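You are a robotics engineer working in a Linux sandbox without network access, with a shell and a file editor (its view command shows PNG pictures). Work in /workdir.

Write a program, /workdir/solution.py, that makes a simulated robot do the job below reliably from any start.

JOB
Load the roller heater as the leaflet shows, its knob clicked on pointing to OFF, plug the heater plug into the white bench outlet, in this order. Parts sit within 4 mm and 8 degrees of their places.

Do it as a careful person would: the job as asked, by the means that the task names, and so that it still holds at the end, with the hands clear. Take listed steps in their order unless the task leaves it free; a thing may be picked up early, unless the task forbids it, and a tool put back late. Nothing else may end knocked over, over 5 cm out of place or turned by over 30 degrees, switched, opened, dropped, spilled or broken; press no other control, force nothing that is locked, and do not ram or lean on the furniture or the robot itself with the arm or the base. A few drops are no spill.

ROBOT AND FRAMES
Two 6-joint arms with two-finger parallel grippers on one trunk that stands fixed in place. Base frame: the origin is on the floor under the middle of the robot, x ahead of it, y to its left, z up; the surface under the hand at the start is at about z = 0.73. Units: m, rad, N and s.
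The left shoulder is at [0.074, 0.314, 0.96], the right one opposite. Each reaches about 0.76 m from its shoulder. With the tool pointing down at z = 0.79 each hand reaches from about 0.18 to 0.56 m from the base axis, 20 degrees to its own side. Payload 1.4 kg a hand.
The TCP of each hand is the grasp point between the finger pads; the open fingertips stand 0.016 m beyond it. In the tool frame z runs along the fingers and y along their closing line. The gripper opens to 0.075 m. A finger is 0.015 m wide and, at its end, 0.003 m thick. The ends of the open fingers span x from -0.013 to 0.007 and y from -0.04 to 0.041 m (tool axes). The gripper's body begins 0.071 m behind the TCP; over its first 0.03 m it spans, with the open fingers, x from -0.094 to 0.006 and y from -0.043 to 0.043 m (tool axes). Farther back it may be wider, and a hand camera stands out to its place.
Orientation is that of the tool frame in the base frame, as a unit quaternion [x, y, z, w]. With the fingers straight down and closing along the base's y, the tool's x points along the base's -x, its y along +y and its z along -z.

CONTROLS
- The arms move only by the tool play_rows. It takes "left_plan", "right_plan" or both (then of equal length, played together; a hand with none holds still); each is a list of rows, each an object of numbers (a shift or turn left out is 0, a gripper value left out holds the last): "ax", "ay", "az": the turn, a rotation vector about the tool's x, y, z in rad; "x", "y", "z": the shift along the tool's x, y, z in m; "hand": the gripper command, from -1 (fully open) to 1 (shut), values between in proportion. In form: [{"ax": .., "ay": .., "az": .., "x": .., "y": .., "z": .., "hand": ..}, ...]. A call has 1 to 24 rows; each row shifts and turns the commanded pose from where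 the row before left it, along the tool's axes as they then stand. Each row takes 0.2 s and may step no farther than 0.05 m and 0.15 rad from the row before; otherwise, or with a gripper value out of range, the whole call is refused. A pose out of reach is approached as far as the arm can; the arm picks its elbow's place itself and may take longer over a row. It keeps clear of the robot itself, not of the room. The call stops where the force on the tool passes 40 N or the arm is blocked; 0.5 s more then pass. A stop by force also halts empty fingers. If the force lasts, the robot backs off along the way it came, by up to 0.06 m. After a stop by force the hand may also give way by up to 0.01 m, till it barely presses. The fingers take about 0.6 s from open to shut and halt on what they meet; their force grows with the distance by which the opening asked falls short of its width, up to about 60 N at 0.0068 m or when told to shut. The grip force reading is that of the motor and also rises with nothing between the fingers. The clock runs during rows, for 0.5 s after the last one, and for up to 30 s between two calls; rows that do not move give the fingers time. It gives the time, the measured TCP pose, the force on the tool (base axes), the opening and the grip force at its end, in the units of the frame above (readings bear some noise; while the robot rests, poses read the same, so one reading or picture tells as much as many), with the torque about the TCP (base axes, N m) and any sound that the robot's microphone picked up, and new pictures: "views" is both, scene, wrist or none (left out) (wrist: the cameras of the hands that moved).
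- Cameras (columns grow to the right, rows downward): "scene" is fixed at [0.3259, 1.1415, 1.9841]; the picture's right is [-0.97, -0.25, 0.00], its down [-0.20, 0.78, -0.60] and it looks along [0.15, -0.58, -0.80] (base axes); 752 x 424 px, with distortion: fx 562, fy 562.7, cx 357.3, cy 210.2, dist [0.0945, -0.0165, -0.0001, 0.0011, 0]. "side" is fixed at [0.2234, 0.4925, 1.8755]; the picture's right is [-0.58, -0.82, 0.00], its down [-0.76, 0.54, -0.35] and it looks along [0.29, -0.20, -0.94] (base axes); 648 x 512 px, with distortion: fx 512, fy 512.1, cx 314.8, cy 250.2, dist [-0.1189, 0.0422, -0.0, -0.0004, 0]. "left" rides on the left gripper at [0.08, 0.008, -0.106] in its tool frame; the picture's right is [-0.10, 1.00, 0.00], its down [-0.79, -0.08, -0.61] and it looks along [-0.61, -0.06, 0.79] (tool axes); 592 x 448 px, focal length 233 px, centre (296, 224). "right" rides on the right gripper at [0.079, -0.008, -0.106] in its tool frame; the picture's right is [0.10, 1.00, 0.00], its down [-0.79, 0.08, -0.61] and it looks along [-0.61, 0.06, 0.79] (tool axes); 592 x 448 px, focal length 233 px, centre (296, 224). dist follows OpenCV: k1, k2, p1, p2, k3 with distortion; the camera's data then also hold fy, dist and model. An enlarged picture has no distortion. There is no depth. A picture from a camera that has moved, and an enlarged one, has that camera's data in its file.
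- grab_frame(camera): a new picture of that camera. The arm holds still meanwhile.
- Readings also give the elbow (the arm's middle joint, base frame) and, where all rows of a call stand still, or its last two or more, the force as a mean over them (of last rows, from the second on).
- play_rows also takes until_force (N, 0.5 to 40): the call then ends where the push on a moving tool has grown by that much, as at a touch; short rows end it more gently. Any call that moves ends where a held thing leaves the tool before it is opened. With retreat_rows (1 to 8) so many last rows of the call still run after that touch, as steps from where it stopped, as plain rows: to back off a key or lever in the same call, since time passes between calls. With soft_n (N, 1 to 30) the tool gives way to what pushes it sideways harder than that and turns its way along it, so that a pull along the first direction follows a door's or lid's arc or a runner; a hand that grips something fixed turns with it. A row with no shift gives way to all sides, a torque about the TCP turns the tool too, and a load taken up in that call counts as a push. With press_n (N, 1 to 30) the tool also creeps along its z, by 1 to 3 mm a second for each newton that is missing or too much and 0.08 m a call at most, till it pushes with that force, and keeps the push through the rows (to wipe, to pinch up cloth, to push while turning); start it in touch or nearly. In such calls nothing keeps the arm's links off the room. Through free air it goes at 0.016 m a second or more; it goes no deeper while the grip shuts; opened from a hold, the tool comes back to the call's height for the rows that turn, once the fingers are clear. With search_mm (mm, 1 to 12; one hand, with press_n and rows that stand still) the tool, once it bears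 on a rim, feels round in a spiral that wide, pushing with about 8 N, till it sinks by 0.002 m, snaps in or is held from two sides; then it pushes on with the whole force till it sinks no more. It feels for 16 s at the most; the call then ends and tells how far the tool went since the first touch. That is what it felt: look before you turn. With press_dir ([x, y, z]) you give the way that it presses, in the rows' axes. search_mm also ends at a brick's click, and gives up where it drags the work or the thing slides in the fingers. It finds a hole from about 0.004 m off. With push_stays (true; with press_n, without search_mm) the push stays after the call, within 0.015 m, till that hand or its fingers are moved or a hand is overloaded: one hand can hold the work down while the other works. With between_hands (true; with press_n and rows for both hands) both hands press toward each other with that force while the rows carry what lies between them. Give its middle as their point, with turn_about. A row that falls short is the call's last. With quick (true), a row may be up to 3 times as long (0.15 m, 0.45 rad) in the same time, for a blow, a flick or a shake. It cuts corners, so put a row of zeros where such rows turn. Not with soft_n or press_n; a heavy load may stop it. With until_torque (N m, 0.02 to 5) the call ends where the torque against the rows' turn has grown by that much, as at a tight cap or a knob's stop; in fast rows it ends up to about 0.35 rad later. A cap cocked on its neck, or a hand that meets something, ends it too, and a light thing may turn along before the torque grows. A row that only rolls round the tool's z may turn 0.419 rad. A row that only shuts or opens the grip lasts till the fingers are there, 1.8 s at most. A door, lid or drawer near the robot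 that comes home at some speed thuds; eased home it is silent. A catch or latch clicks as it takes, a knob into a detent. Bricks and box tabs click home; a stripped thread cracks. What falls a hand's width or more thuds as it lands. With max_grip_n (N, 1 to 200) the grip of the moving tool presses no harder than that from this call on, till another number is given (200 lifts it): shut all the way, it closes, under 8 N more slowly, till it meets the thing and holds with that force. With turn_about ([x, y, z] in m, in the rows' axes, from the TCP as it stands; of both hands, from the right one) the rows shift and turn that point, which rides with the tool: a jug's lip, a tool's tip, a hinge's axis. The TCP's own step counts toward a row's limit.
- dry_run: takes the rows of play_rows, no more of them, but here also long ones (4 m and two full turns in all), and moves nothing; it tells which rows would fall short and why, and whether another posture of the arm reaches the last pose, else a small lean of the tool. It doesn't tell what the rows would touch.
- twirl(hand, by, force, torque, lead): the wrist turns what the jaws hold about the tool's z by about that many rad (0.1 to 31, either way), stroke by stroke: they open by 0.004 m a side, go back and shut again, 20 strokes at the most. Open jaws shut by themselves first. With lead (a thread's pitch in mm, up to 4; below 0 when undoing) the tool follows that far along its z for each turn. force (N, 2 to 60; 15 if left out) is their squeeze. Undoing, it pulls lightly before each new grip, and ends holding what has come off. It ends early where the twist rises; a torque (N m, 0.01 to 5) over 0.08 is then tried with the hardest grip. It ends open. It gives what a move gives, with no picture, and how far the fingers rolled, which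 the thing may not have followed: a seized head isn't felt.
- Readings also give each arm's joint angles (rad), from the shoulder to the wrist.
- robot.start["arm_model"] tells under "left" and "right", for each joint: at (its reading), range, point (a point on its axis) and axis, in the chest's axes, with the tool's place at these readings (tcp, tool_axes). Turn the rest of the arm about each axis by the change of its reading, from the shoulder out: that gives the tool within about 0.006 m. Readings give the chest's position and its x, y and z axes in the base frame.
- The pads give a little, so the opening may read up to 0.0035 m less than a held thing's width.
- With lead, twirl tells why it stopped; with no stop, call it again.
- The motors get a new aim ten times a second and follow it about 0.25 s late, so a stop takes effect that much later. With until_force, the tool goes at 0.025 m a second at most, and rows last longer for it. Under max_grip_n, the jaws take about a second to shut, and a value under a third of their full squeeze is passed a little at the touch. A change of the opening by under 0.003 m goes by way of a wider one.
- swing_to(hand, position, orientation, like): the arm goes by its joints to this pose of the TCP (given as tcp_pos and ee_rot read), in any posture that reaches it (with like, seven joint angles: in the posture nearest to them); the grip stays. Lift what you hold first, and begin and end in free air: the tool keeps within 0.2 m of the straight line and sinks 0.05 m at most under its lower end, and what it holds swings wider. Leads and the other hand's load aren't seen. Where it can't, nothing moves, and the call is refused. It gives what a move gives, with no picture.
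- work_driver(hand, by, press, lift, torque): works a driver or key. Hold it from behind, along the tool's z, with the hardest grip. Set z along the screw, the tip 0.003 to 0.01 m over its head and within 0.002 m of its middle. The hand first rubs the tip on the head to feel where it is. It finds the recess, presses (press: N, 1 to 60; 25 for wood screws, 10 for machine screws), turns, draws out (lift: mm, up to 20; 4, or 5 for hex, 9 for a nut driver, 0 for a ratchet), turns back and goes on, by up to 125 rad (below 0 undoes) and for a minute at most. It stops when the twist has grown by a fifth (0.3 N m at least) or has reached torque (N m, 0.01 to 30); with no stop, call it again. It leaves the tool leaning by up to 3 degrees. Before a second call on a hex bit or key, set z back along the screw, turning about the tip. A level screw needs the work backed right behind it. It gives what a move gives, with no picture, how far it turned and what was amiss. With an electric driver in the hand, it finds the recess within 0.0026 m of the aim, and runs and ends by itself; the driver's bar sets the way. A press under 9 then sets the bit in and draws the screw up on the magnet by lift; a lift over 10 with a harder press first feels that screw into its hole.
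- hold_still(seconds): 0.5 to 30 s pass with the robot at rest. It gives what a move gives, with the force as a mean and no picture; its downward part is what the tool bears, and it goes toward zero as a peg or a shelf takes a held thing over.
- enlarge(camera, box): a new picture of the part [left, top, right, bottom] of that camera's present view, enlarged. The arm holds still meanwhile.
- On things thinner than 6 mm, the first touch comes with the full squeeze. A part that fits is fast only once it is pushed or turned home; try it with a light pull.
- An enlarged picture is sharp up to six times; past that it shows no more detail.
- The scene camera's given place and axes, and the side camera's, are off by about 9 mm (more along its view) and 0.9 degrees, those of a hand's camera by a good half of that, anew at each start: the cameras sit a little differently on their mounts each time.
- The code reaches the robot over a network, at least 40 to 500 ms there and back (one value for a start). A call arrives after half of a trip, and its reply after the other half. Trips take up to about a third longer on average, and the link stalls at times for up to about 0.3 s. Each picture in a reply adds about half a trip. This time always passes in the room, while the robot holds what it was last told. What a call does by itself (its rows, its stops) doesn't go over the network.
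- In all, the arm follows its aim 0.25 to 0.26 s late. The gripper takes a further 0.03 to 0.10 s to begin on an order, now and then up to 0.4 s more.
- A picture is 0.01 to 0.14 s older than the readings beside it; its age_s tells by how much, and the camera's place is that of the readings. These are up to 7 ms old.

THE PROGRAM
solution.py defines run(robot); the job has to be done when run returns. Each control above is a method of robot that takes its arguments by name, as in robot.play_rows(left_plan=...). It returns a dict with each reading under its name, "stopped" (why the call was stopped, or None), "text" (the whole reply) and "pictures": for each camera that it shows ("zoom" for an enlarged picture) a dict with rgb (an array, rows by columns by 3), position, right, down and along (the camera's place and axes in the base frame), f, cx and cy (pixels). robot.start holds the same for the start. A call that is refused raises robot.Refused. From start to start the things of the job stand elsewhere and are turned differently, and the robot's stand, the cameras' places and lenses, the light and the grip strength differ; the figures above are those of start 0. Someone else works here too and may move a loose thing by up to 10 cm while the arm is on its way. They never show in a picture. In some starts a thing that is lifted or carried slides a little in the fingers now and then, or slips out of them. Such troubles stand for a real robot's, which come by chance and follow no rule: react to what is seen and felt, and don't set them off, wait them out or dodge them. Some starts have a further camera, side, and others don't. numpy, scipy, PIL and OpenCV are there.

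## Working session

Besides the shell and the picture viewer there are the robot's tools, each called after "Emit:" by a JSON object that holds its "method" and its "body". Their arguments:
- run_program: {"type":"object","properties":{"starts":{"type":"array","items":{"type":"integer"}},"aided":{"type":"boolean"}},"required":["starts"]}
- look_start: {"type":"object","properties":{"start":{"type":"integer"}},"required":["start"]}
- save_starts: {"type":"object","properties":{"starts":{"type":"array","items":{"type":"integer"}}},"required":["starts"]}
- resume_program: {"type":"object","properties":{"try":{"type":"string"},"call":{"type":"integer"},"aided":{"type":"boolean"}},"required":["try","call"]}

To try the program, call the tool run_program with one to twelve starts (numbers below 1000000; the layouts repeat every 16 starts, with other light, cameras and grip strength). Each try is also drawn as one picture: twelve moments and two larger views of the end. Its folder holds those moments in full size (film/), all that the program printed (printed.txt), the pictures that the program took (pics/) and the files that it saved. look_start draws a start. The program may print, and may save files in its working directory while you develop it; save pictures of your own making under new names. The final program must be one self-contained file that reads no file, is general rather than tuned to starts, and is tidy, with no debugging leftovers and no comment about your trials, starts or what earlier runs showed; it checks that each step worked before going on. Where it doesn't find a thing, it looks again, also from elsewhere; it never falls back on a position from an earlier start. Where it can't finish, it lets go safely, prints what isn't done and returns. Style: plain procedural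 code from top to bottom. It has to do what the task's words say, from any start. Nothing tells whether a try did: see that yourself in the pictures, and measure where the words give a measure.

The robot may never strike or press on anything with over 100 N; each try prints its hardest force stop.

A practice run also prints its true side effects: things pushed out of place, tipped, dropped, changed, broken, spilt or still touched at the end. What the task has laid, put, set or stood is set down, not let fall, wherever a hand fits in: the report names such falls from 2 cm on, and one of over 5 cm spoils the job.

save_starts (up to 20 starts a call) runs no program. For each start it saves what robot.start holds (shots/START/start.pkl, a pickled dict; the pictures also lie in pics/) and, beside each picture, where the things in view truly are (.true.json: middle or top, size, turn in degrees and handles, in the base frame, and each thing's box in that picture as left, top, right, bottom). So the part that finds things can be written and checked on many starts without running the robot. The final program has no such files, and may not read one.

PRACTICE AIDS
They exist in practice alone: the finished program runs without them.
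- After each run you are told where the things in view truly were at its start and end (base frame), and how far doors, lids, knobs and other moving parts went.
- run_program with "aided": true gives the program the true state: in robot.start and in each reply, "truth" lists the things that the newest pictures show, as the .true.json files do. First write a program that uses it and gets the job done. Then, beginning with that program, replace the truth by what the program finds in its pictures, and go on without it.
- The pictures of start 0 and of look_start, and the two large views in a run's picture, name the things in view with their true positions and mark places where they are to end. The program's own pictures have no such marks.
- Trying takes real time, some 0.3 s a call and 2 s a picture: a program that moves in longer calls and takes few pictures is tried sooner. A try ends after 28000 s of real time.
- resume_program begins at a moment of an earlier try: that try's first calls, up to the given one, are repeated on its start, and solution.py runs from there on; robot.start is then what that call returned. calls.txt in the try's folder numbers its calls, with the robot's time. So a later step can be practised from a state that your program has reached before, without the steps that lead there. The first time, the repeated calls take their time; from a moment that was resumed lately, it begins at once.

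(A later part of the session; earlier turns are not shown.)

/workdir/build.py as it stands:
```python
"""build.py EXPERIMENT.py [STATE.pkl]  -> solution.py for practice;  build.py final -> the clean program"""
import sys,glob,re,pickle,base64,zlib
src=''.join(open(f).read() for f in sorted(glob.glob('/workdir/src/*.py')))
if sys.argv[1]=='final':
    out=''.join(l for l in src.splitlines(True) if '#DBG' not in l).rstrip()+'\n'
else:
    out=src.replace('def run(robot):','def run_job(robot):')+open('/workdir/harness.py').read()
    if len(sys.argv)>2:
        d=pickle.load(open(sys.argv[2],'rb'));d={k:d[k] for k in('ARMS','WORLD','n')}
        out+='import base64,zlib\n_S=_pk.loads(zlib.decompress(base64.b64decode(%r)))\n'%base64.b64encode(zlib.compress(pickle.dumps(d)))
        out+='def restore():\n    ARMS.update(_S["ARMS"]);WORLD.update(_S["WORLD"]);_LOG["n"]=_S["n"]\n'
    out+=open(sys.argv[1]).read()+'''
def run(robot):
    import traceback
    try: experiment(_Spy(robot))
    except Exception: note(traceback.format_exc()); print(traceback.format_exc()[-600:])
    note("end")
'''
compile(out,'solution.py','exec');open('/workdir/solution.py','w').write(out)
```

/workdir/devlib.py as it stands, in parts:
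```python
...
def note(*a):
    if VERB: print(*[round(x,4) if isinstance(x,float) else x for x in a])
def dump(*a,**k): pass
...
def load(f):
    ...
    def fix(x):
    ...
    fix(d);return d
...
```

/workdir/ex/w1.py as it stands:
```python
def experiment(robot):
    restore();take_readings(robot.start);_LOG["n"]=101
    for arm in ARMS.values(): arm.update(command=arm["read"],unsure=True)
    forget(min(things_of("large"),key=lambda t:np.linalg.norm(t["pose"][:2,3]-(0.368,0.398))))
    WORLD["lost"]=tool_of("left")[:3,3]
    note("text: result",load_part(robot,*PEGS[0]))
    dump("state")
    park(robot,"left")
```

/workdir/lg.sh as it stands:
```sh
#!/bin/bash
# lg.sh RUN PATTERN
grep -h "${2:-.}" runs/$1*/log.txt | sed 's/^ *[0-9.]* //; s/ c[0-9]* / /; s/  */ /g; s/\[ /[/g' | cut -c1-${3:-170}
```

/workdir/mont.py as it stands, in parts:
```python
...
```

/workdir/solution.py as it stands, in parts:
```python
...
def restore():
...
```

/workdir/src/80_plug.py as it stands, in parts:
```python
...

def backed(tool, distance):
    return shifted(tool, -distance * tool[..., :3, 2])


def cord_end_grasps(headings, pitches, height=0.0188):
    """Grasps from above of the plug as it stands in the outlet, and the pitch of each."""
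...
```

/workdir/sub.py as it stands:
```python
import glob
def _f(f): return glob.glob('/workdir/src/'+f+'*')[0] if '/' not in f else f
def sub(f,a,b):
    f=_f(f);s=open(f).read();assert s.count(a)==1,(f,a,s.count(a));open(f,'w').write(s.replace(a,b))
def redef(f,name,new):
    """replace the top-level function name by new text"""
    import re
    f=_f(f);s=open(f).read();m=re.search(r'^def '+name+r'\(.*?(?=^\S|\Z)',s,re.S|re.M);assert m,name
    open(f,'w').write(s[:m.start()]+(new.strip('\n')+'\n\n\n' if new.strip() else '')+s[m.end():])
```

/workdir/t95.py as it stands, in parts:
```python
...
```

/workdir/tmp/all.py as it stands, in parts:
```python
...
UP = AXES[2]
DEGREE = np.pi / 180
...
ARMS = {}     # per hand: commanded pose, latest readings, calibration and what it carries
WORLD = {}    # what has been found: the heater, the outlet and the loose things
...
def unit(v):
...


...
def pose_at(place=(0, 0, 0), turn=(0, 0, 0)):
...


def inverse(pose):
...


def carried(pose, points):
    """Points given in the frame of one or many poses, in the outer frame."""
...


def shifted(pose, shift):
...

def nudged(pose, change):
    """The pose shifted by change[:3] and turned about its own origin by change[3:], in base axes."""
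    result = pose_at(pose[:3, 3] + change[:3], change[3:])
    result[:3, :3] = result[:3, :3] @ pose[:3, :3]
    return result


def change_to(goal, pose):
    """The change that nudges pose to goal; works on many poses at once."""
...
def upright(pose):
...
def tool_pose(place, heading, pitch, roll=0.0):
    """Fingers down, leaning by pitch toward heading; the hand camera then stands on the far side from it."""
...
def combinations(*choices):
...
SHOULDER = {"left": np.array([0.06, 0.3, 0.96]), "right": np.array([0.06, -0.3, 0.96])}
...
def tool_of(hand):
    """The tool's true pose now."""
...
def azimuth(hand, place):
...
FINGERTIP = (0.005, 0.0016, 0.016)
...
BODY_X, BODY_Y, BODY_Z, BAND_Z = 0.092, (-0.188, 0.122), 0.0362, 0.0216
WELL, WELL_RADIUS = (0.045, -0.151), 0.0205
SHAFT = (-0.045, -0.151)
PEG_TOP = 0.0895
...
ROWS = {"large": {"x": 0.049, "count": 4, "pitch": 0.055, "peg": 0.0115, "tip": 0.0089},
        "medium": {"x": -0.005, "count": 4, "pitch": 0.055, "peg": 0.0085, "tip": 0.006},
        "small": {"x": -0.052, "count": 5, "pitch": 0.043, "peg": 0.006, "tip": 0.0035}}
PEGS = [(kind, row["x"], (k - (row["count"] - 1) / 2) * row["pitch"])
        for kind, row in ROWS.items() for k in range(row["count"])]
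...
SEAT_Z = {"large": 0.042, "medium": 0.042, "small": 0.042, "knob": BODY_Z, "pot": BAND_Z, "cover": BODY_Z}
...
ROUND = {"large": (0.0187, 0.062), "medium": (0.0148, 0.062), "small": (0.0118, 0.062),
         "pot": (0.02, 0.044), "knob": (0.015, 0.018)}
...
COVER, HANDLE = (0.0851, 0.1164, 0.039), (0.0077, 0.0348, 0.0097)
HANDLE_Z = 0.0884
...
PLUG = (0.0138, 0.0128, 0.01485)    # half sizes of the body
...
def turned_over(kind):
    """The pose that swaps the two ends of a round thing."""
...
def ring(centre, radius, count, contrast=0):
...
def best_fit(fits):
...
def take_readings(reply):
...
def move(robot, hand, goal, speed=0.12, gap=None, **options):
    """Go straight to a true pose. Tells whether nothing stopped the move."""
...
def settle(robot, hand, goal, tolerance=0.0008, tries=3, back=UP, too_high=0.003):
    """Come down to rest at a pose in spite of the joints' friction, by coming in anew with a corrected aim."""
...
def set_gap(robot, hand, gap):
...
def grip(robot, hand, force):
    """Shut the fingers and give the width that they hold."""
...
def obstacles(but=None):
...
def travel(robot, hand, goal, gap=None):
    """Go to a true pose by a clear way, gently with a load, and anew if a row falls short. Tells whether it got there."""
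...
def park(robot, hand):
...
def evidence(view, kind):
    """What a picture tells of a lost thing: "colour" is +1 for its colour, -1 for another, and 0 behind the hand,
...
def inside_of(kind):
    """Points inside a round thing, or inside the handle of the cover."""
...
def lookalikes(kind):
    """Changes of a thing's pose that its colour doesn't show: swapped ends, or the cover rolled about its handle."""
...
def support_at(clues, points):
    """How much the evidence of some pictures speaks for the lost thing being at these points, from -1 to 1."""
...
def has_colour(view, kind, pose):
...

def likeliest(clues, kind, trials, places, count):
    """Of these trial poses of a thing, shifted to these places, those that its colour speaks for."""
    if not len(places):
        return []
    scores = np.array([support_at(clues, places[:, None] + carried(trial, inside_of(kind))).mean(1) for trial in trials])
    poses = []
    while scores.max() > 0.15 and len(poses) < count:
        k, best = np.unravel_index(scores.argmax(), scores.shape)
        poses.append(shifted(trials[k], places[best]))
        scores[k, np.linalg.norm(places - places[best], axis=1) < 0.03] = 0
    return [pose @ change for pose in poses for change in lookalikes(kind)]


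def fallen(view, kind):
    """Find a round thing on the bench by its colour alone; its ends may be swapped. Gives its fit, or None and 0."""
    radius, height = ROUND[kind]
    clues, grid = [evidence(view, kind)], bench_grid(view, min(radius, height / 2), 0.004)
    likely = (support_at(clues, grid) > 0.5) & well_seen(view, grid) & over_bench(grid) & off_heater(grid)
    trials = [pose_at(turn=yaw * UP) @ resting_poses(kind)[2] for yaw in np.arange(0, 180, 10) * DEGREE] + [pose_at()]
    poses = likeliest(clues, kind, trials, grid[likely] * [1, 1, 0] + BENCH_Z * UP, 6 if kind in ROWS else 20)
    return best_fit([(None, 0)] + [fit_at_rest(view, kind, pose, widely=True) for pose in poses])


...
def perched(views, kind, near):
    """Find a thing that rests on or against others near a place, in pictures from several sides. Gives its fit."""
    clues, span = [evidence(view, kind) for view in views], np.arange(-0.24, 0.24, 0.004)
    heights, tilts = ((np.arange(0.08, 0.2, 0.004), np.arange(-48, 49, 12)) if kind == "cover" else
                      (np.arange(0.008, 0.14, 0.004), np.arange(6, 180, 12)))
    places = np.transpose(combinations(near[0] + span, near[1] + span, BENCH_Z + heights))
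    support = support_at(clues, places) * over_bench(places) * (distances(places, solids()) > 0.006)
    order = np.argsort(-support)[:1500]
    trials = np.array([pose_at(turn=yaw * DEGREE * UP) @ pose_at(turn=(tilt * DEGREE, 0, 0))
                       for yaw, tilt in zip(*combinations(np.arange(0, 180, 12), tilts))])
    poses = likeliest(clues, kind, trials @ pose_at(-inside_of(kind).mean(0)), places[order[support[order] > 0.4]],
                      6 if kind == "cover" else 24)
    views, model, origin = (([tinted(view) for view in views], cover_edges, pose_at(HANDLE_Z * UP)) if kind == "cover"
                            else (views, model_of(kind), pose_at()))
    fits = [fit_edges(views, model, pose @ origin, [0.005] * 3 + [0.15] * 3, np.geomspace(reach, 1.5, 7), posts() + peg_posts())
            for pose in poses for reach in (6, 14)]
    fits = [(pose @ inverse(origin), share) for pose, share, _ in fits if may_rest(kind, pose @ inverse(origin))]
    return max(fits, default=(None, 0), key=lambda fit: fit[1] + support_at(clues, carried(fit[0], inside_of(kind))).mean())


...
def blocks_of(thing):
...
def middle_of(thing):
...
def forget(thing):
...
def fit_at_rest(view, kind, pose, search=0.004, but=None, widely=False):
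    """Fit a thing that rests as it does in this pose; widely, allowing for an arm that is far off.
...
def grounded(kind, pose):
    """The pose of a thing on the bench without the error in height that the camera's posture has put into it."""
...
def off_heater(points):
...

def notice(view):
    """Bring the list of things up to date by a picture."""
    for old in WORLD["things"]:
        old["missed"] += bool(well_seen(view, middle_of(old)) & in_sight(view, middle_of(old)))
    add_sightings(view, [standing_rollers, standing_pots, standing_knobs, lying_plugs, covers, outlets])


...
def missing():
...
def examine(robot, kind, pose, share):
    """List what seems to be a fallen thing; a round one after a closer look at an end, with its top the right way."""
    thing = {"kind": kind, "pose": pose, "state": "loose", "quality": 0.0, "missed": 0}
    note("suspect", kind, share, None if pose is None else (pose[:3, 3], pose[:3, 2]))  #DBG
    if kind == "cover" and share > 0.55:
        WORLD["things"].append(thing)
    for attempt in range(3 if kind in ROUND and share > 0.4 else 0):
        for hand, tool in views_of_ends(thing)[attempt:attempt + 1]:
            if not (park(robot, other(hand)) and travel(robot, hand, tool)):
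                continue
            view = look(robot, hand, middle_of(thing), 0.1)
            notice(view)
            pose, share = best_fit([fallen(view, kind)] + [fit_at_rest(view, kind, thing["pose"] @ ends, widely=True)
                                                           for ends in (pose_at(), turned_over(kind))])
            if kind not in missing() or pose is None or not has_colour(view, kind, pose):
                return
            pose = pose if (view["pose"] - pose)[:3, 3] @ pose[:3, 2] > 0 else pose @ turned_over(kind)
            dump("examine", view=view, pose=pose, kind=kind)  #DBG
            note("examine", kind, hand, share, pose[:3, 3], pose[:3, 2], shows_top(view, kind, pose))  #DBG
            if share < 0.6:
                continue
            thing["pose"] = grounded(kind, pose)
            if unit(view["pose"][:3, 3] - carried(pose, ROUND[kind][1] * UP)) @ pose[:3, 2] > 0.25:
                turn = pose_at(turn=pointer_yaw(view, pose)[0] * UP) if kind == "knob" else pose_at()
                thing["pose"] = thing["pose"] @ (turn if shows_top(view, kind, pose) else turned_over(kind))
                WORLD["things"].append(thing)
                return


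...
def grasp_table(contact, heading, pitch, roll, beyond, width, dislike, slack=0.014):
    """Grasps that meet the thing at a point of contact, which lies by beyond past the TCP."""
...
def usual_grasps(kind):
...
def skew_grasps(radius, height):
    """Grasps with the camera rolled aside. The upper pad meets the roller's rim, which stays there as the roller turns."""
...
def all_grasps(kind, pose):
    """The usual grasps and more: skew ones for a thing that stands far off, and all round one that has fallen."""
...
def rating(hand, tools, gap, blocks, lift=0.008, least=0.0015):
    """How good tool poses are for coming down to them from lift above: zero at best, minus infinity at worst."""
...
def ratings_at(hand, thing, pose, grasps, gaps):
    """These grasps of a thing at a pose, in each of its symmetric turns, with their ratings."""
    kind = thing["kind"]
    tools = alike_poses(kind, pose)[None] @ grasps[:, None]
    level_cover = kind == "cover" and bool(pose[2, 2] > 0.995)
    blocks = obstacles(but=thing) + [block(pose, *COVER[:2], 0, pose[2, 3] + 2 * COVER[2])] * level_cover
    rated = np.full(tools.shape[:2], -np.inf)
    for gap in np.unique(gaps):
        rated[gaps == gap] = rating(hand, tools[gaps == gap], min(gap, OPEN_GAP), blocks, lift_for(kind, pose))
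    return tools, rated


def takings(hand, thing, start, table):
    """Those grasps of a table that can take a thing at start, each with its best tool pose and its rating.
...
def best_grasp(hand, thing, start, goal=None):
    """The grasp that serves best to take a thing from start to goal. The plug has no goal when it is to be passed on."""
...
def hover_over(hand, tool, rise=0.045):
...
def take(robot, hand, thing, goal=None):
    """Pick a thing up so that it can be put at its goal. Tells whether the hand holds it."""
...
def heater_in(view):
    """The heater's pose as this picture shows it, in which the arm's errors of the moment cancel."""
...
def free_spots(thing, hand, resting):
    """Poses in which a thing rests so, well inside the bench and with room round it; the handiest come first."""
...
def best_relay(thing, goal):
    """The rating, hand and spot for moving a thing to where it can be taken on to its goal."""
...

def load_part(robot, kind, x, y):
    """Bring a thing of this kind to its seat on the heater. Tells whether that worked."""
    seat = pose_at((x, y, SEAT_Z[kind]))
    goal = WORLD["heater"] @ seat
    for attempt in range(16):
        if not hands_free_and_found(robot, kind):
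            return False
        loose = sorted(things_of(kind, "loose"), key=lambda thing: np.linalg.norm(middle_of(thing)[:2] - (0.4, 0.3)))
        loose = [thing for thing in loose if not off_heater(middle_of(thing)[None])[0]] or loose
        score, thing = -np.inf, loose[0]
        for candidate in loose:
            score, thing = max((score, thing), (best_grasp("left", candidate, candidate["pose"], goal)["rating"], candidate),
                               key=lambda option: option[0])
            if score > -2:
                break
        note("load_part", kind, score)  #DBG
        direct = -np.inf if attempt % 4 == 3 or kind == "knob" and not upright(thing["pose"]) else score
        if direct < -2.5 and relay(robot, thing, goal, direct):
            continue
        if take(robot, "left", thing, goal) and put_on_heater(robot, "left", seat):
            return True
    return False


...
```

View /workdir/tmp/a.png

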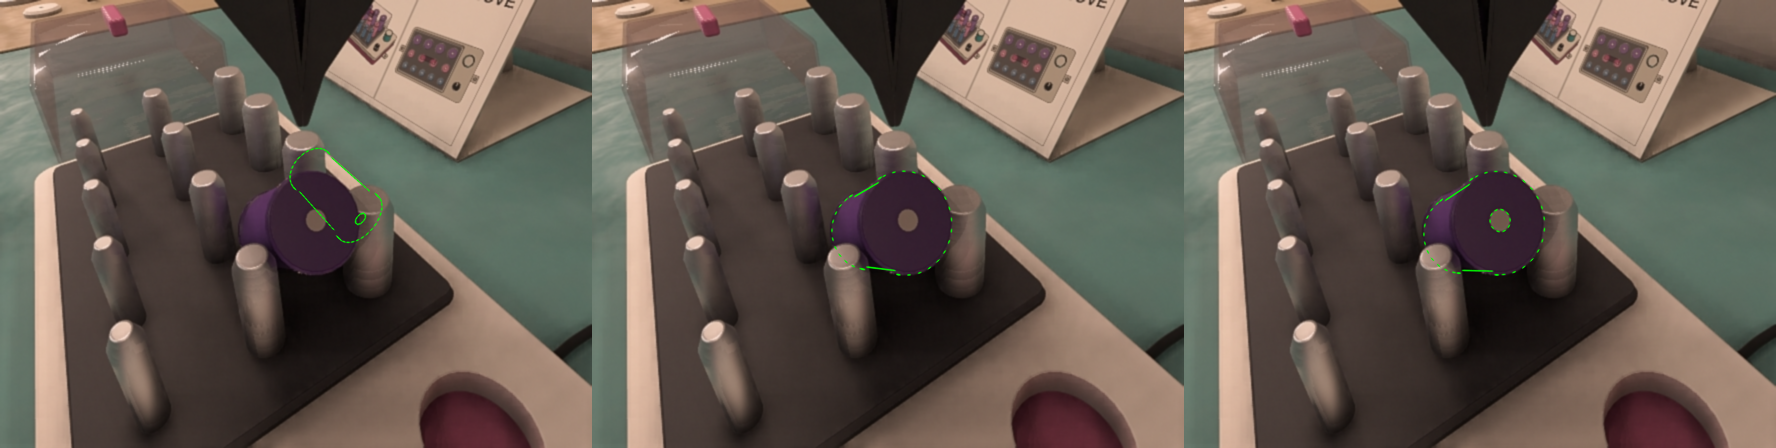

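```bash
cd /workdir; cat > t96.py <<'E'
# plausible resting poses of a round thing dropped on the partly loaded heater (heater frame)
exec(open('devlib.py').read())
rng=np.random.default_rng(int(sys.argv[1]))
def scene(n):
    cyl=[]
    for i,(k,x,y) in enumerate(PEGS):
        cyl.append((x,y,ROUND[k][0],0.104) if i<n else (x,y,ROWS[k]['peg'],PEG_TOP))
    return np.array(cyl)
def sdf(P,cyl):
    r=np.hypot(P[:,None,0]-cyl[:,0],P[:,None,1]-cyl[:,1]);a=r-cyl[:,2];b=P[:,None,2]-cyl[:,3]
    d=np.maximum(a,b);k=d.argmin(1);i=np.arange(len(P));d=d[i,k]
    n=np.where((a[i,k]>b[i,k])[:,None],np.c_[(P[:,:2]-cyl[k,:2])/r[i,k,None],0*d],UP)
    on=(np.abs(P[:,0])<BODY_X)&(P[:,1]>BODY_Y[0])&(P[:,1]<BODY_Y[1])
    f=P[:,2]-np.where(on,0.039,0)
    return np.minimum(d,f),np.where((f<d)[:,None],UP,n)
out=[]
t0=time.time()
while time.time()-t0<70:
    n=rng.integers(0,15);kind=PEGS[n][0] if n<13 else ('knob','pot')[n-13];cyl=scene(n);R,Hh=ROUND[kind]
    pts=np.vstack([ring([0,0,z],R,28)[:,:3] for z in np.linspace(-Hh/2,Hh/2,max(4,int(Hh/.004)))]+[ring([0,0,z],r,16)[:,:3] for z in(-Hh/2,Hh/2) for r in (R*.35,R*.7)])
    pose=pose_at((rng.uniform(-.07,.06),rng.uniform(-.1,.1),0.145),np.r_[rng.normal(0,.5,2),0]);v=np.zeros(6);dt=.001;I=(3*R*R+Hh*Hh)/12
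    for it in range(900):
        P=carried(pose,pts);near=P[:,2]<0.106;P=P[near];F=np.array([0,0,-9.8]);T=np.zeros(3)
        if len(P):
            d,nn=sdf(P,cyl);c=d<0
            if c.any():
                r=P[c]-pose[:3,3];vel=v[:3]+np.cross(v[3:],r);vn=(vel*nn[c]).sum(1);m=max(1,c.sum()/3)
                fn=np.maximum(-d[c]*2e4-vn*90,0)/m;vt=vel-vn[:,None]*nn[c];s=np.linalg.norm(vt,axis=1)
                f=fn[:,None]*nn[c]-vt*np.minimum(.5*fn/np.maximum(s,1e-6),110/m)[:,None];F=F+f.sum(0);T=np.cross(r,f).sum(0)
        v+=dt*np.r_[F,T/I];v*=.998;pose=nudged(pose,v*dt)
        if pose[2,3]<0.035: break
    if pose[2,3]>0.04: out.append((int(n),kind,pose@pose_at(-Hh/2*UP)))
pickle.dump(out,open('tmp/rest%s.pkl'%sys.argv[1],'wb'));print(len(out))
E
OMP_NUM_THREADS=1 python t96.py 1 & OMP_NUM_THREADS=1 python t96.py 2; wait
cat > t97.py <<'E'
exec(open('devlib.py').read())
VERB=False
import collections
R=pickle.load(open('tmp/rest%s.pkl'%sys.argv[1],'rb'))[:int(sys.argv[2])]
res=collections.defaultdict(list);t0=time.time();bad=[]
for i,(n,kind,p) in enumerate(R):
    load('runs/056_start%d/d*_world.pkl'%(669,673,679)[i%3]);H=WORLD['heater']
    WORLD['things']=[t for t in WORLD['things'] if t['kind'] in('outlet','cover')]+[dict(kind=k,pose=H@pose_at((x,y,SEAT_Z[k])),state='placed') for k,x,y in PEGS[:n]]
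    t=dict(kind=kind,pose=H@p,state='loose');WORLD['things'].append(t)
    r=[takings(h,t,t['pose'],all_grasps(kind,t['pose']))['rating'] for h in ARMS]
    ok=any(len(x) for x in r)
    if ok and len(sys.argv)>3:
        x,y=PEGS[n][1:] if n<13 else (SHAFT,WELL)[n-13];goal=H@pose_at((x,y,SEAT_Z[kind]))
        ok=np.isfinite(best_grasp('left',t,t['pose'],goal)['rating']) or np.isfinite(best_relay(t,goal)[0])
    res[kind].append(ok)
    if not ok: bad.append((kind,n,np.round(carried(inverse(H),middle_of(t))*1e3).tolist(),round(np.arccos(p[2,2])/DEGREE)))
print({k:'%d/%d'%(sum(v),len(v)) for k,v in sorted(res.items())},time.time()-t0)
for b in sorted(bad)[:int(__import__('os').environ.get('NB',0))]: print(b)
E
NB=30 OMP_NUM_THREADS=1 python t97.py 1 90 & OMP_NUM_THREADS=1 python t97.py 2 90; wait
```

```text
408
391
{'knob': '2/6', 'large': '20/27', 'medium': '20/26', 'pot': '5/5', 'small': '15/26'} 129.8806552886963
('knob', 13, [-34.0, -60.0, 54.0], 90)
('knob', 13, [-19.0, 55.0, 54.0], 90)
('knob', 13, [7.0, -55.0, 54.0], 90)
('knob', 13, [26.0, -53.0, 54.0], 90)
('large', 1, [-25.0, -9.0, 57.0], 90)
('large', 1, [11.0, -52.0, 57.0], 90)
('large', 3, [-16.0, -54.0, 57.0], 90)
('large', 3, [-15.0, 55.0, 57.0], 90)
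('large', 3, [1.0, -54.0, 57.0], 90)
('large', 3, [9.0, 58.0, 57.0], 90)
('large', 3, [22.0, -53.0, 70.0], 0)
('medium', 4, [-23.0, 61.0, 54.0], 90)
('medium', 4, [26.0, -54.0, 70.0], 0)
('medium', 5, [-32.0, -37.0, 54.0], 90)
('medium', 5, [-26.0, -11.0, 54.0], 90)
('medium', 6, [25.0, 59.0, 70.0], 0)
('medium', 7, [-29.0, 46.0, 53.0], 90)
('small', 8, [14.0, 6.0, 70.0], 0)
('small', 8, [16.0, -61.0, 71.0], 152)
('small', 8, [19.0, 57.0, 71.0], 145)
('small', 9, [-34.0, -38.0, 50.0], 90)
('small', 10, [-34.0, 45.0, 50.0], 90)
('small', 10, [11.0, -56.0, 63.0], 117)
('small', 11, [-30.0, 38.0, 51.0], 90)
('small', 11, [-9.0, -55.0, 50.0], 90)
('small', 11, [22.0, 15.0, 106.0], 67)
('small', 12, [-28.0, -51.0, 71.0], 147)
('small', 12, [-9.0, 1.0, 51.0], 90)/workdir/t97.py:16: RuntimeWarning: invalid value encountered in arccos
  if not ok: bad.append((kind,n,np.round(carried(inverse(H),middle_of(t))*1e3).tolist(),round(np.arccos(p[2,2])/DEGREE)))
Traceback (most recent call last):
  File "/workdir/t97.py", line 16, in <module>
    if not ok: bad.append((kind,n,np.round(carried(inverse(H),middle_of(t))*1e3).tolist(),round(np.arccos(p[2,2])/DEGREE)))
                                                                                          ~~~~~^^^^^^^^^^^^^^^^^^^^^^^^^^
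ValueError: cannot convert float NaN to integer
```

```bash
cd /workdir; sed -i 's/np.arccos(p\[2,2\])/np.arccos(np.clip(p[2,2],-1,1))/' t97.py; cat > e13.py <<'E'
from sub import *
redef('55','all_grasps','''def fallen_grasps(radius, height):
    """Grasps all round a round thing, across it or by its two ends."""
    pitch, roll, beyond, slack = combinations(np.r_[36:64:4, 70:120:10, 120:145:4], (0, 180), (0.006, 0.011), (0.014, 0.006))
    contact = np.outer(height * (0.5 + 0.2 * (pitch < 65) - 0.3 * (pitch > 115)), UP)
    across = grasp_table(contact, 0, pitch, roll, beyond, 2 * radius, 100 * beyond + 400 * (0.014 - slack), slack)
    roll, beyond = combinations((-90, 90), (0.006, 0.011))
    return [across, grasp_table((0, 0, height / 2), 0, 90, roll, beyond, height, 1 + 100 * beyond)]


def tip_grasps(radius, height):
    """Grasps with the very tips of the fingers, for a round thing that has got in among the pegs."""
    pitch, roll, along, beyond = combinations(np.arange(0, 181, 15), (0, 180), (0.07, 0.28, 0.5, 0.72, 0.93), (0.01, 0.013))
    across = grasp_table(np.outer(height * along, UP), 0, pitch, roll, beyond, 2 * radius, 500 * beyond, 0.006)
    roll, beyond = combinations((-90, 90), (radius + 0.004, radius + 0.009))
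    return [across, grasp_table((0, 0, height / 2), 0, 90, roll, beyond, height, 4 + 300 * (beyond - radius), 0.007)]


def all_grasps(kind, pose):
    """The usual grasps and more: skew ones for a thing that stands far off, and all round one that has fallen."""
    tables = [usual_grasps(kind)]
    if kind == "plug":
        heading, pitch, roll = combinations((0, 90, 180, 270), np.arange(45, 136, 15), (0, 180))
        width = np.where(heading % 180, 2 * PLUG[0], 2 * PLUG[1])
        tables.append(grasp_table((0, 0, PLUG[2]), heading, pitch, roll, 0.01, width, 1 + 0 * pitch))
    elif kind in ROWS and upright(pose):
        tables.append(skew_grasps(*ROUND[kind]))
    elif kind in ROUND and not upright(pose):
        tables += fallen_grasps(*ROUND[kind])
    if kind in ROUND and not off_heater(pose[None, :3, 3])[0]:
        tables += tip_grasps(*ROUND[kind])
    return {name: np.concatenate([table[name] for table in tables]) for name in tables[0]}
''')
sub('42','''    return best_fit([(None, 0)] + [fit_at_rest(view, kind, pose, widely=True) for pose in poses])
''','''    fits = [fit_at_rest(view, kind, pose, widely=True) for pose in poses]
    return best_fit([(None, 0)] + [fit for fit in fits if off_heater(carried(fit[0], inside_of(kind))).mean() > 0.7])
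''')
sub('45','''            pose, share = best_fit([fallen(view, kind)] + [fit_at_rest(view, kind, thing["pose"] @ ends, widely=True)
                                                           for ends in (pose_at(), turned_over(kind))])
            if kind not in missing() or pose is None or not has_colour(view, kind, pose):
''','''            fits = [fit_at_rest(view, kind, thing["pose"] @ ends, widely=True) for ends in lookalikes(kind)]
            pose, share = best_supported([evidence(view, kind)], kind, fits + [fallen(view, kind)])
            if kind not in missing() or not has_colour(view, kind, pose):
''')
sub('42','''    return max(fits, default=(None, 0), key=lambda fit: fit[1] + support_at(clues, carried(fit[0], inside_of(kind))).mean())
''','''    return best_supported(clues, kind, fits)
''')
sub('42','''def likeliest(''','''def best_supported(clues, kind, fits):
    """The fit that edges and colour together speak for most, or None and 0."""
    return max((fit for fit in fits if fit[0] is not None), default=(None, 0),
               key=lambda fit: fit[1] + support_at(clues, carried(fit[0], inside_of(kind))).mean())


def likeliest(''')
E
python e13.py; python t95.py | tail -2; NB=30 OMP_NUM_THREADS=1 python t97.py 1 90 & OMP_NUM_THREADS=1 python t97.py 2 40 full; wait
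```

```text
[ 0.144  0.702 -0.697] [('left', 0), ('right', 0)] (-inf, None)
[-0.144 -0.702  0.697] [('left', 0), ('right', 0)] (-inf, None)
{'knob': '1/2', 'large': '9/9', 'medium': '12/12', 'pot': '2/2', 'small': '12/15'} 120.6371967792511
{'knob': '2/6', 'large': '25/27', 'medium': '22/26', 'pot': '5/5', 'small': '19/26'} 152.61890172958374
('knob', 13, [-34.0, -60.0, 54.0], 90)
('knob', 13, [-19.0, 55.0, 54.0], 90)
('knob', 13, [7.0, -55.0, 54.0], 90)
('knob', 13, [26.0, -53.0, 54.0], 90)
('large', 1, [11.0, -52.0, 57.0], 90)
('large', 3, [9.0, 58.0, 57.0], 90)
('medium', 4, [-23.0, 61.0, 54.0], 90)
('medium', 4, [26.0, -54.0, 70.0], 0)
('medium', 5, [-26.0, -11.0, 54.0], 90)
('medium', 7, [-29.0, 46.0, 53.0], 90)
('small', 8, [19.0, 57.0, 71.0], 145)
('small', 9, [-34.0, -38.0, 50.0], 90)
('small', 10, [11.0, -56.0, 63.0], 117)
('small', 11, [-30.0, 38.0, 51.0], 90)
('small', 11, [-9.0, -55.0, 50.0], 90)
('small', 12, [-28.0, -51.0, 71.0], 147)
('small', 12, [-9.0, 1.0, 51.0], 90)
```

```bash
cd /workdir; sed -i 's/^t=dict(kind/WORLD["unexplored"]=[];t=dict(kind/' t95.py; python t95.py | tail -2; python build.py ex/w1.py runs/056_start669/d0085_world.pkl
```

```text
[ 0.144  0.702 -0.697] [('left', 22), ('right', 2)] (np.float64(-8.442473784981543), 'left')
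[-0.144 -0.702  0.697] [('left', 37), ('right', 9)] (np.float64(-6.028794216927405), 'right')
```

Emit:
{"method": "resume_program", "body": {"try": "055_start669", "call": 101}}

```text
start 669: the program ran to its end; ended at 295 s after 58 calls; force stops 0; side effects: none; picture: runs/062_start669/film.png
truly, at the start (base frame, m): large heated roller middle [0.399, -0.228, 0.761], turned 25.0 degrees; large heated roller middle [0.277, 0.124, 0.761], turned 84.0 degrees; large heated roller middle [0.368, 0.398, 0.761], turned 83.0 degrees; large heated roller middle [0.324, -0.054, 0.761], turned 33.0 degrees; medium heated roller middle [0.346, 0.102, 0.761], turned 68.0 degrees; medium heated roller middle [0.351, 0.01, 0.761], turned -66.0 degrees; medium heated roller middle [0.254, -0.023, 0.761], turned 68.0 degrees; medium heated roller middle [0.318, 0.328, 0.761], turned 161.0 degrees; small heated roller middle [0.44, 0.042, 0.761], turned 75.0 degrees; small heated roller middle [0.397, -0.06, 0.761], turned 16.0 degrees; small heated roller middle [0.318, -0.168, 0.761], turned -160.0 degrees; small heated roller middle [0.295, 0.051, 0.761], turned -148.0 degrees; small heated roller middle [0.523, -0.19, 0.761], turned -30.0 degrees; roller pin pot middle [0.391, 0.48, 0.752], turned -175.0 degrees; clear roller cover middle [0.577, 0.608, 0.779], turned -100.0 degrees; heat knob middle [0.407, 0.743, 0.739], turned -56.0 degrees
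truly, at the end (base frame, m): large heated roller middle [0.399, -0.228, 0.761], turned 25.0 degrees; large heated roller middle [0.277, 0.124, 0.761], turned 84.0 degrees; large heated roller middle [0.558, 0.227, 0.803], turned 118.0 degrees; large heated roller middle [0.324, -0.054, 0.761], turned 33.0 degrees; medium heated roller middle [0.346, 0.102, 0.761], turned 68.0 degrees; medium heated roller middle [0.351, 0.01, 0.761], turned -66.0 degrees; medium heated roller middle [0.254, -0.023, 0.761], turned 68.0 degrees; medium heated roller middle [0.318, 0.328, 0.761], turned 161.0 degrees; small heated roller middle [0.44, 0.042, 0.761], turned 75.0 degrees; small heated roller middle [0.397, -0.06, 0.761], turned 16.0 degrees; small heated roller middle [0.318, -0.168, 0.761], turned -160.0 degrees; small heated roller middle [0.295, 0.051, 0.761], turned -148.0 degrees; small heated roller middle [0.523, -0.19, 0.761], turned -30.0 degrees; roller pin pot middle [0.391, 0.48, 0.752], turned -175.0 degrees; clear roller cover middle [0.577, 0.608, 0.779], turned -100.0 degrees; heat knob middle [0.407, 0.743, 0.739], turned -56.0 degrees
```

```bash
cd /workdir; ./lg.sh 062_start669 "suspect\|exam\|load\|relay\|appr\|hover\|grip\|astray\|result\|sits\|set down\|Error" 130 | head -40
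```

```text
#105 suspect large 0 None
#108 suspect large 0 None
#111 suspect large 0 None
#111 suspect large 0.6684 (array([0.53, 0.28, 0.79]), array([-0.14, -0.7 , 0.7 ]))
#114 examine large left 0.6885 [0.52 0.28 0.79] [-0.14 -0.7 0.7 ] True
#114 load_part large -5.8719
#114 relay -6.0678 left (array([0.37, 0.31, 0.73]), array([0., 0., 1.]))
#114 approach left large [524.84 282.84 786.79] -5.8719 36.5879
#118 hover 0.9273 [-1.43 1.69 -0.72]
#118 approach left large [523.41 284.53 786.07] -6.6544 71.3856
#121 hover 0.8621 [0.25 -1.57 -0.66]
#121 approach left large [523.66 282.96 785.41] -5.4202 36.5652
#124 hover 0.8704 [-0.76 1.92 0.97]
#124 approach left large [522.9 284.88 786.38] -6.4997 71.3875
#127 hover 0.9138 [0.75 -1.6 -0.74]
#127 load_part large -5.6844
#127 relay -5.8375 left (array([0.37, 0.31, 0.73]), array([0., 0., 1.]))
#127 approach left large [523.65 283.29 785.64] -5.6844 36.6016
#130 hover 0.9074 [-0.41 1.9 0.32]
#130 approach left large [523.24 285.19 785.96] -7.6143 16.1453
#133 hover 0.8571 [1.54 -1.53 -0.15]
#142 grip 36.8 37.4 [1.09 0.71 0.32 2.22 -2.75 1.02]
#146 load 0.9828 [1.25 -1.79 -0.11 24.98 2.51 -14.5 ] 36.8
#158 sits 0.9062 [-0.97 -0.32 0.76 -2.52 10.39 0.25]
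#158 text: result True
```

```bash
cd /workdir; cat > e14.py <<'E'
from sub import *
sub('44','''def notice(view):''','''def on_heater(thing):
    return not off_heater(middle_of(thing)[None])[0]


def notice(view):''')
sub('55','''    if kind in ROUND and not off_heater(pose[None, :3, 3])[0]:''','''    if kind in ROUND and on_heater({"kind": kind, "pose": pose}):''')
sub('60','''    kind = thing["kind"]
    for _ in range(4):
        planned''','''    kind = thing["kind"]
    for least in (0.0015, 0.001, 0.0, -0.001):
        planned''')
sub('60','''        thing["pose"] = grounded(kind, pose)
        if (np.linalg.norm((pose - planned)[:2, 3]) < 0.012
                and np.isfinite(rating(hand, (thing["pose"] @ offset)[None], grasp["gap"], obstacles(but=thing))[0])):
''','''        thing["pose"] = WORLD["heater"] @ inverse(heater_in(view)) @ pose if on_heater(thing) else grounded(kind, pose)
        rated = rating(hand, (thing["pose"] @ offset)[None], grasp["gap"], obstacles(but=thing), least=least)
        if np.linalg.norm((pose - planned)[:2, 3]) < 0.012 and np.isfinite(rated[0]):
''')
sub('70','''def load_part(''','''def draw_nearer(robot, cover):
    """Lay the shut fingers on the cover, whose handle is out of reach, and draw it toward a free spot."""
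    for spot in free_spots(cover, "left", pose_at())[:1]:
        way = unit((spot - cover["pose"])[:3, 3] * [1, 1, 0])
        touch = carried(cover["pose"], 2 * COVER[2] * UP) + (COVER[0] - 0.025) * way
        tools = backed(tool_pose(touch, azimuth("left", touch), np.arange(30, 76, 2) * DEGREE), FINGERTIP[2])
        rated = rating("left", shifted(tools, 0.01 * UP), 0.0, obstacles(), 0.04)
        tool = tools[rated.argmax()]
        note("draw", way, touch, rated.max(), np.arccos(-tool[2, 2]) / DEGREE)  #DBG
        if np.isfinite(rated.max()) and park(robot, "right") and travel(robot, "left", hover_over("left", tool), 0.0):
            for drawn, height in ((0, -0.015), (0.07, -0.015), (0.07, 0.045)):
                move(robot, "left", shifted(tool, drawn * way + height * UP), 0.05)
                note("drawn", change_to(tool_of("left"), tool) * 1e3, ARMS["left"]["force"])  #DBG


def load_part(''')
sub('70','''if not off_heater(middle_of(thing)[None])[0]] or loose''','''if on_heater(thing)] or loose''')
sub('70','''        if take(robot, "left", thing, goal) and put_on_heater''','''        if np.isinf(score):
            if kind == "cover" and upright(thing["pose"]):
                draw_nearer(robot, thing)
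            forget(thing)
        elif take(robot, "left", thing, goal) and put_on_heater''')
s=open('src/80_plug.py').read();b='''def backed(tool, distance):
    return shifted(tool, -distance * tool[..., :3, 2])


'''
sub('80',b,'');sub('10','def nudged(',b+'def nudged(')
E
python e14.py; cat > ex/c1.py <<'E'
def experiment(robot):
    restore();take_readings(robot.start)
    note("text: result",load_part(robot,"cover",0,0))
    park(robot,"left")
E
python build.py ex/c1.py runs/056_start673/d0457_state.pkl
```

```text
(no output)
```

Emit:
{"method": "resume_program", "body": {"try": "056_start673", "call": 457}}

```text
start 673: the program ran to its end; ended at 995 s after 117 calls; force stops 0; side effects: none; picture: runs/063_start673/film.png
truly, at the start (base frame, m): large heated roller middle [0.33, 0.051, 0.761], turned 64.0 degrees; large heated roller middle [0.377, -0.134, 0.761], turned 84.0 degrees; large heated roller middle [0.713, 0.347, 0.761], turned -117.0 degrees; large heated roller middle [0.297, -0.083, 0.761], turned -55.0 degrees; medium heated roller middle [0.513, -0.08, 0.761], turned -48.0 degrees; medium heated roller middle [0.737, 0.131, 0.761], turned 143.0 degrees; medium heated roller middle [0.447, 0.154, 0.761], turned -94.0 degrees; medium heated roller middle [0.389, 0.265, 0.761], turned -14.0 degrees; small heated roller middle [0.367, 0.118, 0.761], turned 38.0 degrees; small heated roller middle [0.517, 0.13, 0.761], turned 170.0 degrees; small heated roller middle [0.441, 0.387, 0.761], turned 1.0 degrees; small heated roller middle [0.494, 0.025, 0.761], turned -97.0 degrees; small heated roller middle [0.356, 0.313, 0.761], turned 96.0 degrees; roller pin pot middle [0.408, 0.491, 0.752], turned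 -127.0 degrees; clear roller cover middle [0.621, 0.697, 0.779], turned -93.0 degrees; heat knob middle [0.457, 0.444, 0.739], turned 51.0 degrees
truly, at the end (base frame, m): large heated roller middle [0.639, 0.353, 0.803], turned 88.0 degrees; large heated roller middle [0.659, 0.461, 0.803], turned 134.0 degrees; large heated roller middle [0.628, 0.298, 0.803], turned -119.0 degrees; large heated roller middle [0.648, 0.406, 0.803], turned -11.0 degrees; medium heated roller middle [0.606, 0.47, 0.803], turned -19.0 degrees; medium heated roller middle [0.595, 0.417, 0.803], turned 142.0 degrees; medium heated roller middle [0.585, 0.363, 0.803], turned -85.0 degrees; medium heated roller middle [0.576, 0.308, 0.803], turned 4.0 degrees; small heated roller middle [0.544, 0.398, 0.803], turned 57.0 degrees; small heated roller middle [0.552, 0.44, 0.803], turned 179.0 degrees; small heated roller middle [0.537, 0.355, 0.803], turned -19.0 degrees; small heated roller middle [0.56, 0.483, 0.803], turned -82.0 degrees; small heated roller middle [0.528, 0.313, 0.803], turned 95.0 degrees; roller pin pot middle [0.612, 0.231, 0.774], turned -137.0 degrees; clear roller cover middle [0.595, 0.388, 0.815], turned -101.0 degrees; heat knob middle [0.524, 0.248, 0.775], turned -101.0 degrees
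```

```bash
cd /workdir; ./lg.sh 063_start673 "draw\|suspect\|search\|load\|relay\|appr\|hover\|grip\|astray\|result\|sits\|set down\|Error" 130 | head -50
```

```text
#457 load_part cover -5.3121
#457 relay -5.4477 left (array([0.51, 0.66, 0.73]), array([-0., -0., 1.]))
#457 approach left cover [623.77 688.13 730. ] -5.3121 63.8982
#460 hover 0.2651 [-2.99 -1.38 -0.71]
#460 search ['cover'] left (np.float64(0.6239162604706724), np.float64(0.6879684670455795), 0.76) 0
#463 load_part cover -inf
#463 relay -inf None None
#463 draw [-1. -0.08 -0. ] [0.61 0.75 0.81] -0.2485 66.0
#465 drawn [1.8 1.93 3.69 23.99 -35.87 1.06] [-0.8 -0.5 1.5]
#466 drawn [-71.86 -8.74 -19.43 -7.49 -4.29 6.17] [0.1 0.5 -0.7]
#467 drawn [-73.46 -8.62 39.72 -6.96 -6.56 6.31] [0.2 -0.4 0. ]
#467 search ['cover'] left (np.float64(0.6677148582560826), np.float64(0.752247691259476), 0.76) 0
#470 load_part cover -inf
#470 relay -inf None None
#470 draw [-1. -0.08 -0. ] [0.6 0.75 0.81] -0.2425 64.0
#472 drawn [2.3 2.4 3.76 29.11 -38.21 1.12] [-1.7 -1.4 1.4]
#473 drawn [-72.8 -9.1 -19.86 -8.44 -1.04 1.85] [-0.3 -0.3 -0.7]
#474 drawn [-73.49 -8.12 39.67 -7.31 -3.09 5.98] [-2.8 -2.6 0.1]
#474 search ['cover'] left (np.float64(0.6649030484888065), np.float64(0.7519319028418487), 0.76) 0
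#477 load_part cover -inf
#477 relay -inf None None
#477 draw [-1. -0.08 -0. ] [0.6 0.75 0.81] -0.2356 64.0
#479 drawn [1.81 2.47 3.51 23.02 -37.47 0.46] [-0.9 -0.9 0.4]
#480 drawn [-71.85 -8.3 -19.56 -8.3 -0.53 7.75] [1.3 0.6 -0.8]
#481 drawn [-73.14 -7.75 40.87 -3.14 -5.95 9.62] [3.6 1.3 -1.5]
#481 search ['cover'] left (np.float64(0.6623718456599988), np.float64(0.7512903482665744), 0.76) 0
#484 load_part cover -inf
#484 relay -inf None None
#484 draw [-1. -0.08 -0. ] [0.6 0.75 0.81] -0.2269 64.0
#486 drawn [2.55 2.66 3.72 23.43 -31.01 2.23] [-1.6 -1. 1.7]
#487 drawn [-72.67 -7.49 -19.35 -7.67 -0.55 7.95] [0.2 1.9 -0.3]
#488 drawn [-73.76 -6.67 40.18 -5.67 -4.04 6.11] [0.5 -0.1 -0.1]
#488 search ['cover'] left (np.float64(0.6592089922639718), np.float64(0.7507389560337331), 0.76) 0
#491 load_part cover -inf
#491 relay -inf None None
#491 draw [-1. -0.08 -0. ] [0.59 0.75 0.81] -0.2171 62.0
#493 drawn [1.16 2.81 3.66 22.38 -33.74 -0.4 ] [0. 0.1 1.3]
#494 drawn [-72.85 -7.46 -19.85 -7.79 -5.81 5.55] [1.2 0.6 -0.6]
#495 drawn [-73.92 -6.62 38.68 -6.54 -4.91 6.49] [-0.7 0. -0.1]
#495 search ['cover'] left (np.float64(0.6545299665817855), np.float64(0.7506219956149535), 0.76) 0
#498 load_part cover -inf
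#498 relay -inf None None
#498 draw [-1. -0.08 -0. ] [0.59 0.75 0.81] -0.2136 62.0
#500 drawn [2.4 3.27 3.76 26.17 -34.31 -1.61] [-0.1 0.4 1.7]
#501 drawn [-72.67 -6. -20.17 -7.61 -1.16 3.98] [-0.1 -0.9 -0.4]
#502 drawn [-73.91 -5.89 38.97 -4.92 -4.47 6.19] [0.4 0. -0.1]
#502 search ['cover'] left (np.float64(0.6516494432738522), np.float64(0.7509329676181524), 0.76) 0
#505 load_part cover -inf
#505 relay -inf None None
#505 draw [-1. -0.08 -0. ] [0.59 0.75 0.81] -0.2084 62.0
```

```bash
cd /workdir; cat > e15.py <<'E'
from sub import *
redef('70','draw_nearer','''def draw_nearer(robot, cover):
    """Pinch the near end of the handle, which is too far off for a square grasp, and draw the cover over the bench."""
    ends = carried(cover["pose"], [(0, sign * (HANDLE[1] - 0.008), HANDLE_Z) for sign in (-1, 1)])
    end = min(ends, key=lambda end: np.linalg.norm(end - SHOULDER["left"]))
    swing, pitch, beyond = combinations(np.arange(-40, 41, 5) * DEGREE, np.arange(60, 81, 2) * DEGREE, (0, 0.004, 0.008))
    tools = backed(tool_pose(end, azimuth("left", end) + swing, pitch), beyond[:, None])
    skew = np.abs(tools[:, :3, 1] @ cover["pose"][:3, 1])
    rated = rating("left", tools, 0.045, obstacles(but=cover) + blocks_of(cover)[:1]) - 5 * skew - 200 * beyond
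    tool, spots = tools[rated.argmax()], free_spots(cover, "left", pose_at())
    note("draw", rated.max(), swing[rated.argmax()] / DEGREE, pitch[rated.argmax()] / DEGREE, beyond[rated.argmax()], skew[rated.argmax()])  #DBG
    if not (np.isfinite(rated.max()) and spots and park(robot, "right") and travel(robot, "left", hover_over("left", tool), 0.045)):
        return
    if settle(robot, "left", tool, 0.002) and grip(robot, "left", 15) > HANDLE[0]:
        note("pinched", ARMS["left"]["gap"])  #DBG
        move(robot, "left", shifted(tool, 0.08 * unit((spots[0] - cover["pose"])[:3, 3] * [1, 1, 0])), 0.05)
        note("drawn", ARMS["left"]["gap"], change_to(tool_of("left"), tool) * 1e3, ARMS["left"]["force"])  #DBG
    set_gap(robot, "left", 0.045)
    move(robot, "left", hover_over("left", tool_of("left")))
''')
E
python e15.py; python build.py ex/c1.py runs/056_start673/d0457_state.pkl
```

```text
(no output)
```

Emit:
{"method": "resume_program", "body": {"try": "056_start673", "call": 457}}

```text
start 673: the program ran to its end; ended at 889 s after 80 calls; force stops 0; side effects: none; picture: runs/064_start673/film.png
truly, at the start (base frame, m): large heated roller middle [0.33, 0.051, 0.761], turned 64.0 degrees; large heated roller middle [0.377, -0.134, 0.761], turned 84.0 degrees; large heated roller middle [0.713, 0.347, 0.761], turned -117.0 degrees; large heated roller middle [0.297, -0.083, 0.761], turned -55.0 degrees; medium heated roller middle [0.513, -0.08, 0.761], turned -48.0 degrees; medium heated roller middle [0.737, 0.131, 0.761], turned 143.0 degrees; medium heated roller middle [0.447, 0.154, 0.761], turned -94.0 degrees; medium heated roller middle [0.389, 0.265, 0.761], turned -14.0 degrees; small heated roller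 middle [0.367, 0.118, 0.761], turned 38.0 degrees; small heated roller middle [0.517, 0.13, 0.761], turned 170.0 degrees; small heated roller middle [0.441, 0.387, 0.761], turned 1.0 degrees; small heated roller middle [0.494, 0.025, 0.761], turned -97.0 degrees; small heated roller middle [0.356, 0.313, 0.761], turned 96.0 degrees; roller pin pot middle [0.408, 0.491, 0.752], turned -127.0 degrees; clear roller cover middle [0.621, 0.697, 0.779], turned -93.0 degrees; heat knob middle [0.457, 0.444, 0.739], turned 51.0 degrees
truly, at the end (base frame, m): large heated roller middle [0.639, 0.353, 0.803], turned 88.0 degrees; large heated roller middle [0.659, 0.461, 0.803], turned 134.0 degrees; large heated roller middle [0.628, 0.298, 0.803], turned -119.0 degrees; large heated roller middle [0.648, 0.406, 0.803], turned -11.0 degrees; medium heated roller middle [0.606, 0.47, 0.803], turned -19.0 degrees; medium heated roller middle [0.595, 0.417, 0.803], turned 142.0 degrees; medium heated roller middle [0.585, 0.363, 0.803], turned -85.0 degrees; medium heated roller middle [0.576, 0.308, 0.803], turned 4.0 degrees; small heated roller middle [0.544, 0.398, 0.803], turned 57.0 degrees; small heated roller middle [0.552, 0.44, 0.803], turned 179.0 degrees; small heated roller middle [0.537, 0.355, 0.803], turned -19.0 degrees; small heated roller middle [0.56, 0.483, 0.803], turned -82.0 degrees; small heated roller middle [0.528, 0.313, 0.803], turned 95.0 degrees; roller pin pot middle [0.612, 0.231, 0.774], turned -137.0 degrees; clear roller cover middle [0.595, 0.389, 0.815], turned -101.0 degrees; heat knob middle [0.524, 0.248, 0.775], turned -101.0 degrees
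```

```bash
cd /workdir; ./lg.sh 064_start673 "draw\|pinch\|suspect\|search\|load\|relay\|appr\|hover\|grip\|astray\|result\|sits\|set down\|Error" 130 | head -40
```

```text
#457 load_part cover -5.3121
#457 relay -5.4477 left (array([0.51, 0.66, 0.73]), array([-0., -0., 1.]))
#457 approach left cover [623.77 688.13 730. ] -5.3121 63.8982
#460 hover 0.1429 [-1.95 -1.33 0.02]
#460 search ['cover'] left (np.float64(0.6239162604706724), np.float64(0.6879684670455795), 0.76) 0
#463 load_part cover -inf
#463 relay -inf None None
#463 draw -6.0998 20.0 76.0 0.008 0.5227
#468 pinched 0.0187
#469 drawn 0.0159 [-73.32 -12.61 -1.81 10.03 -8.34 -8.24] [2. 0.5 -0.4]
#471 search ['cover'] left (np.float64(0.6675340544288644), np.float64(0.7519730679523345), 0.76) 0
#474 load_part cover -7.2484
#474 relay -4.23 left (array([0.52, 0.72, 0.73]), array([-0., -0., 1.]))
#474 approach left cover [612.68 739.18 730. ] -4.23 55.897
#477 hover 0.9381 [-1.69 -1.16 -0.93]
#482 grip 15.6 15.4 [1.63 0.43 0.52 6.12 -5.75 3.42]
#485 load 0.55 [0. -0. -0. -0. -0. -0.] 15.6
#489 set down [0.75 1.31 -0.05 0.98 -6.57 0.9 ] [0.3 0.8 -0.7]
#491 load_part cover -2.2444
#491 relay -2.2016 left (array([0.51, 0.7 , 0.73]), array([-0., -0., 1.]))
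#491 approach left cover [518.78 720.27 730. ] -2.2016 48.0
#494 hover 0.8958 [0.4 2.14 -0.13]
#500 grip 69.8 69.6 [-0.07 -0.44 -0.1 -2.47 -2.86 -4.4 ]
#503 load 0.7222 [0.58 0.22 -0.26 -0.45 3.47 1.62] 69.8
#507 set down [-1.31 1.33 0.78 3.54 -3.89 -2.45] [-0.6 -0.3 -1.1]
#509 load_part cover -1.4167
#509 approach left cover [514.91 700.65 730. ] -1.4167 40.0
#512 hover 0.9381 [-2.4 1.82 -0.6 ]
#519 grip 69.9 69.6 [1.13 -0.04 -0.67 2.34 -0.56 0.06]
#523 load 0.8875 [0.06 -0.12 0.42 0.15 3.56 0.05] 69.9
#536 sits 0.9072 [0.46 0.34 -0.29 -0.43 2.23 -4.18]
#536 text: result True
```

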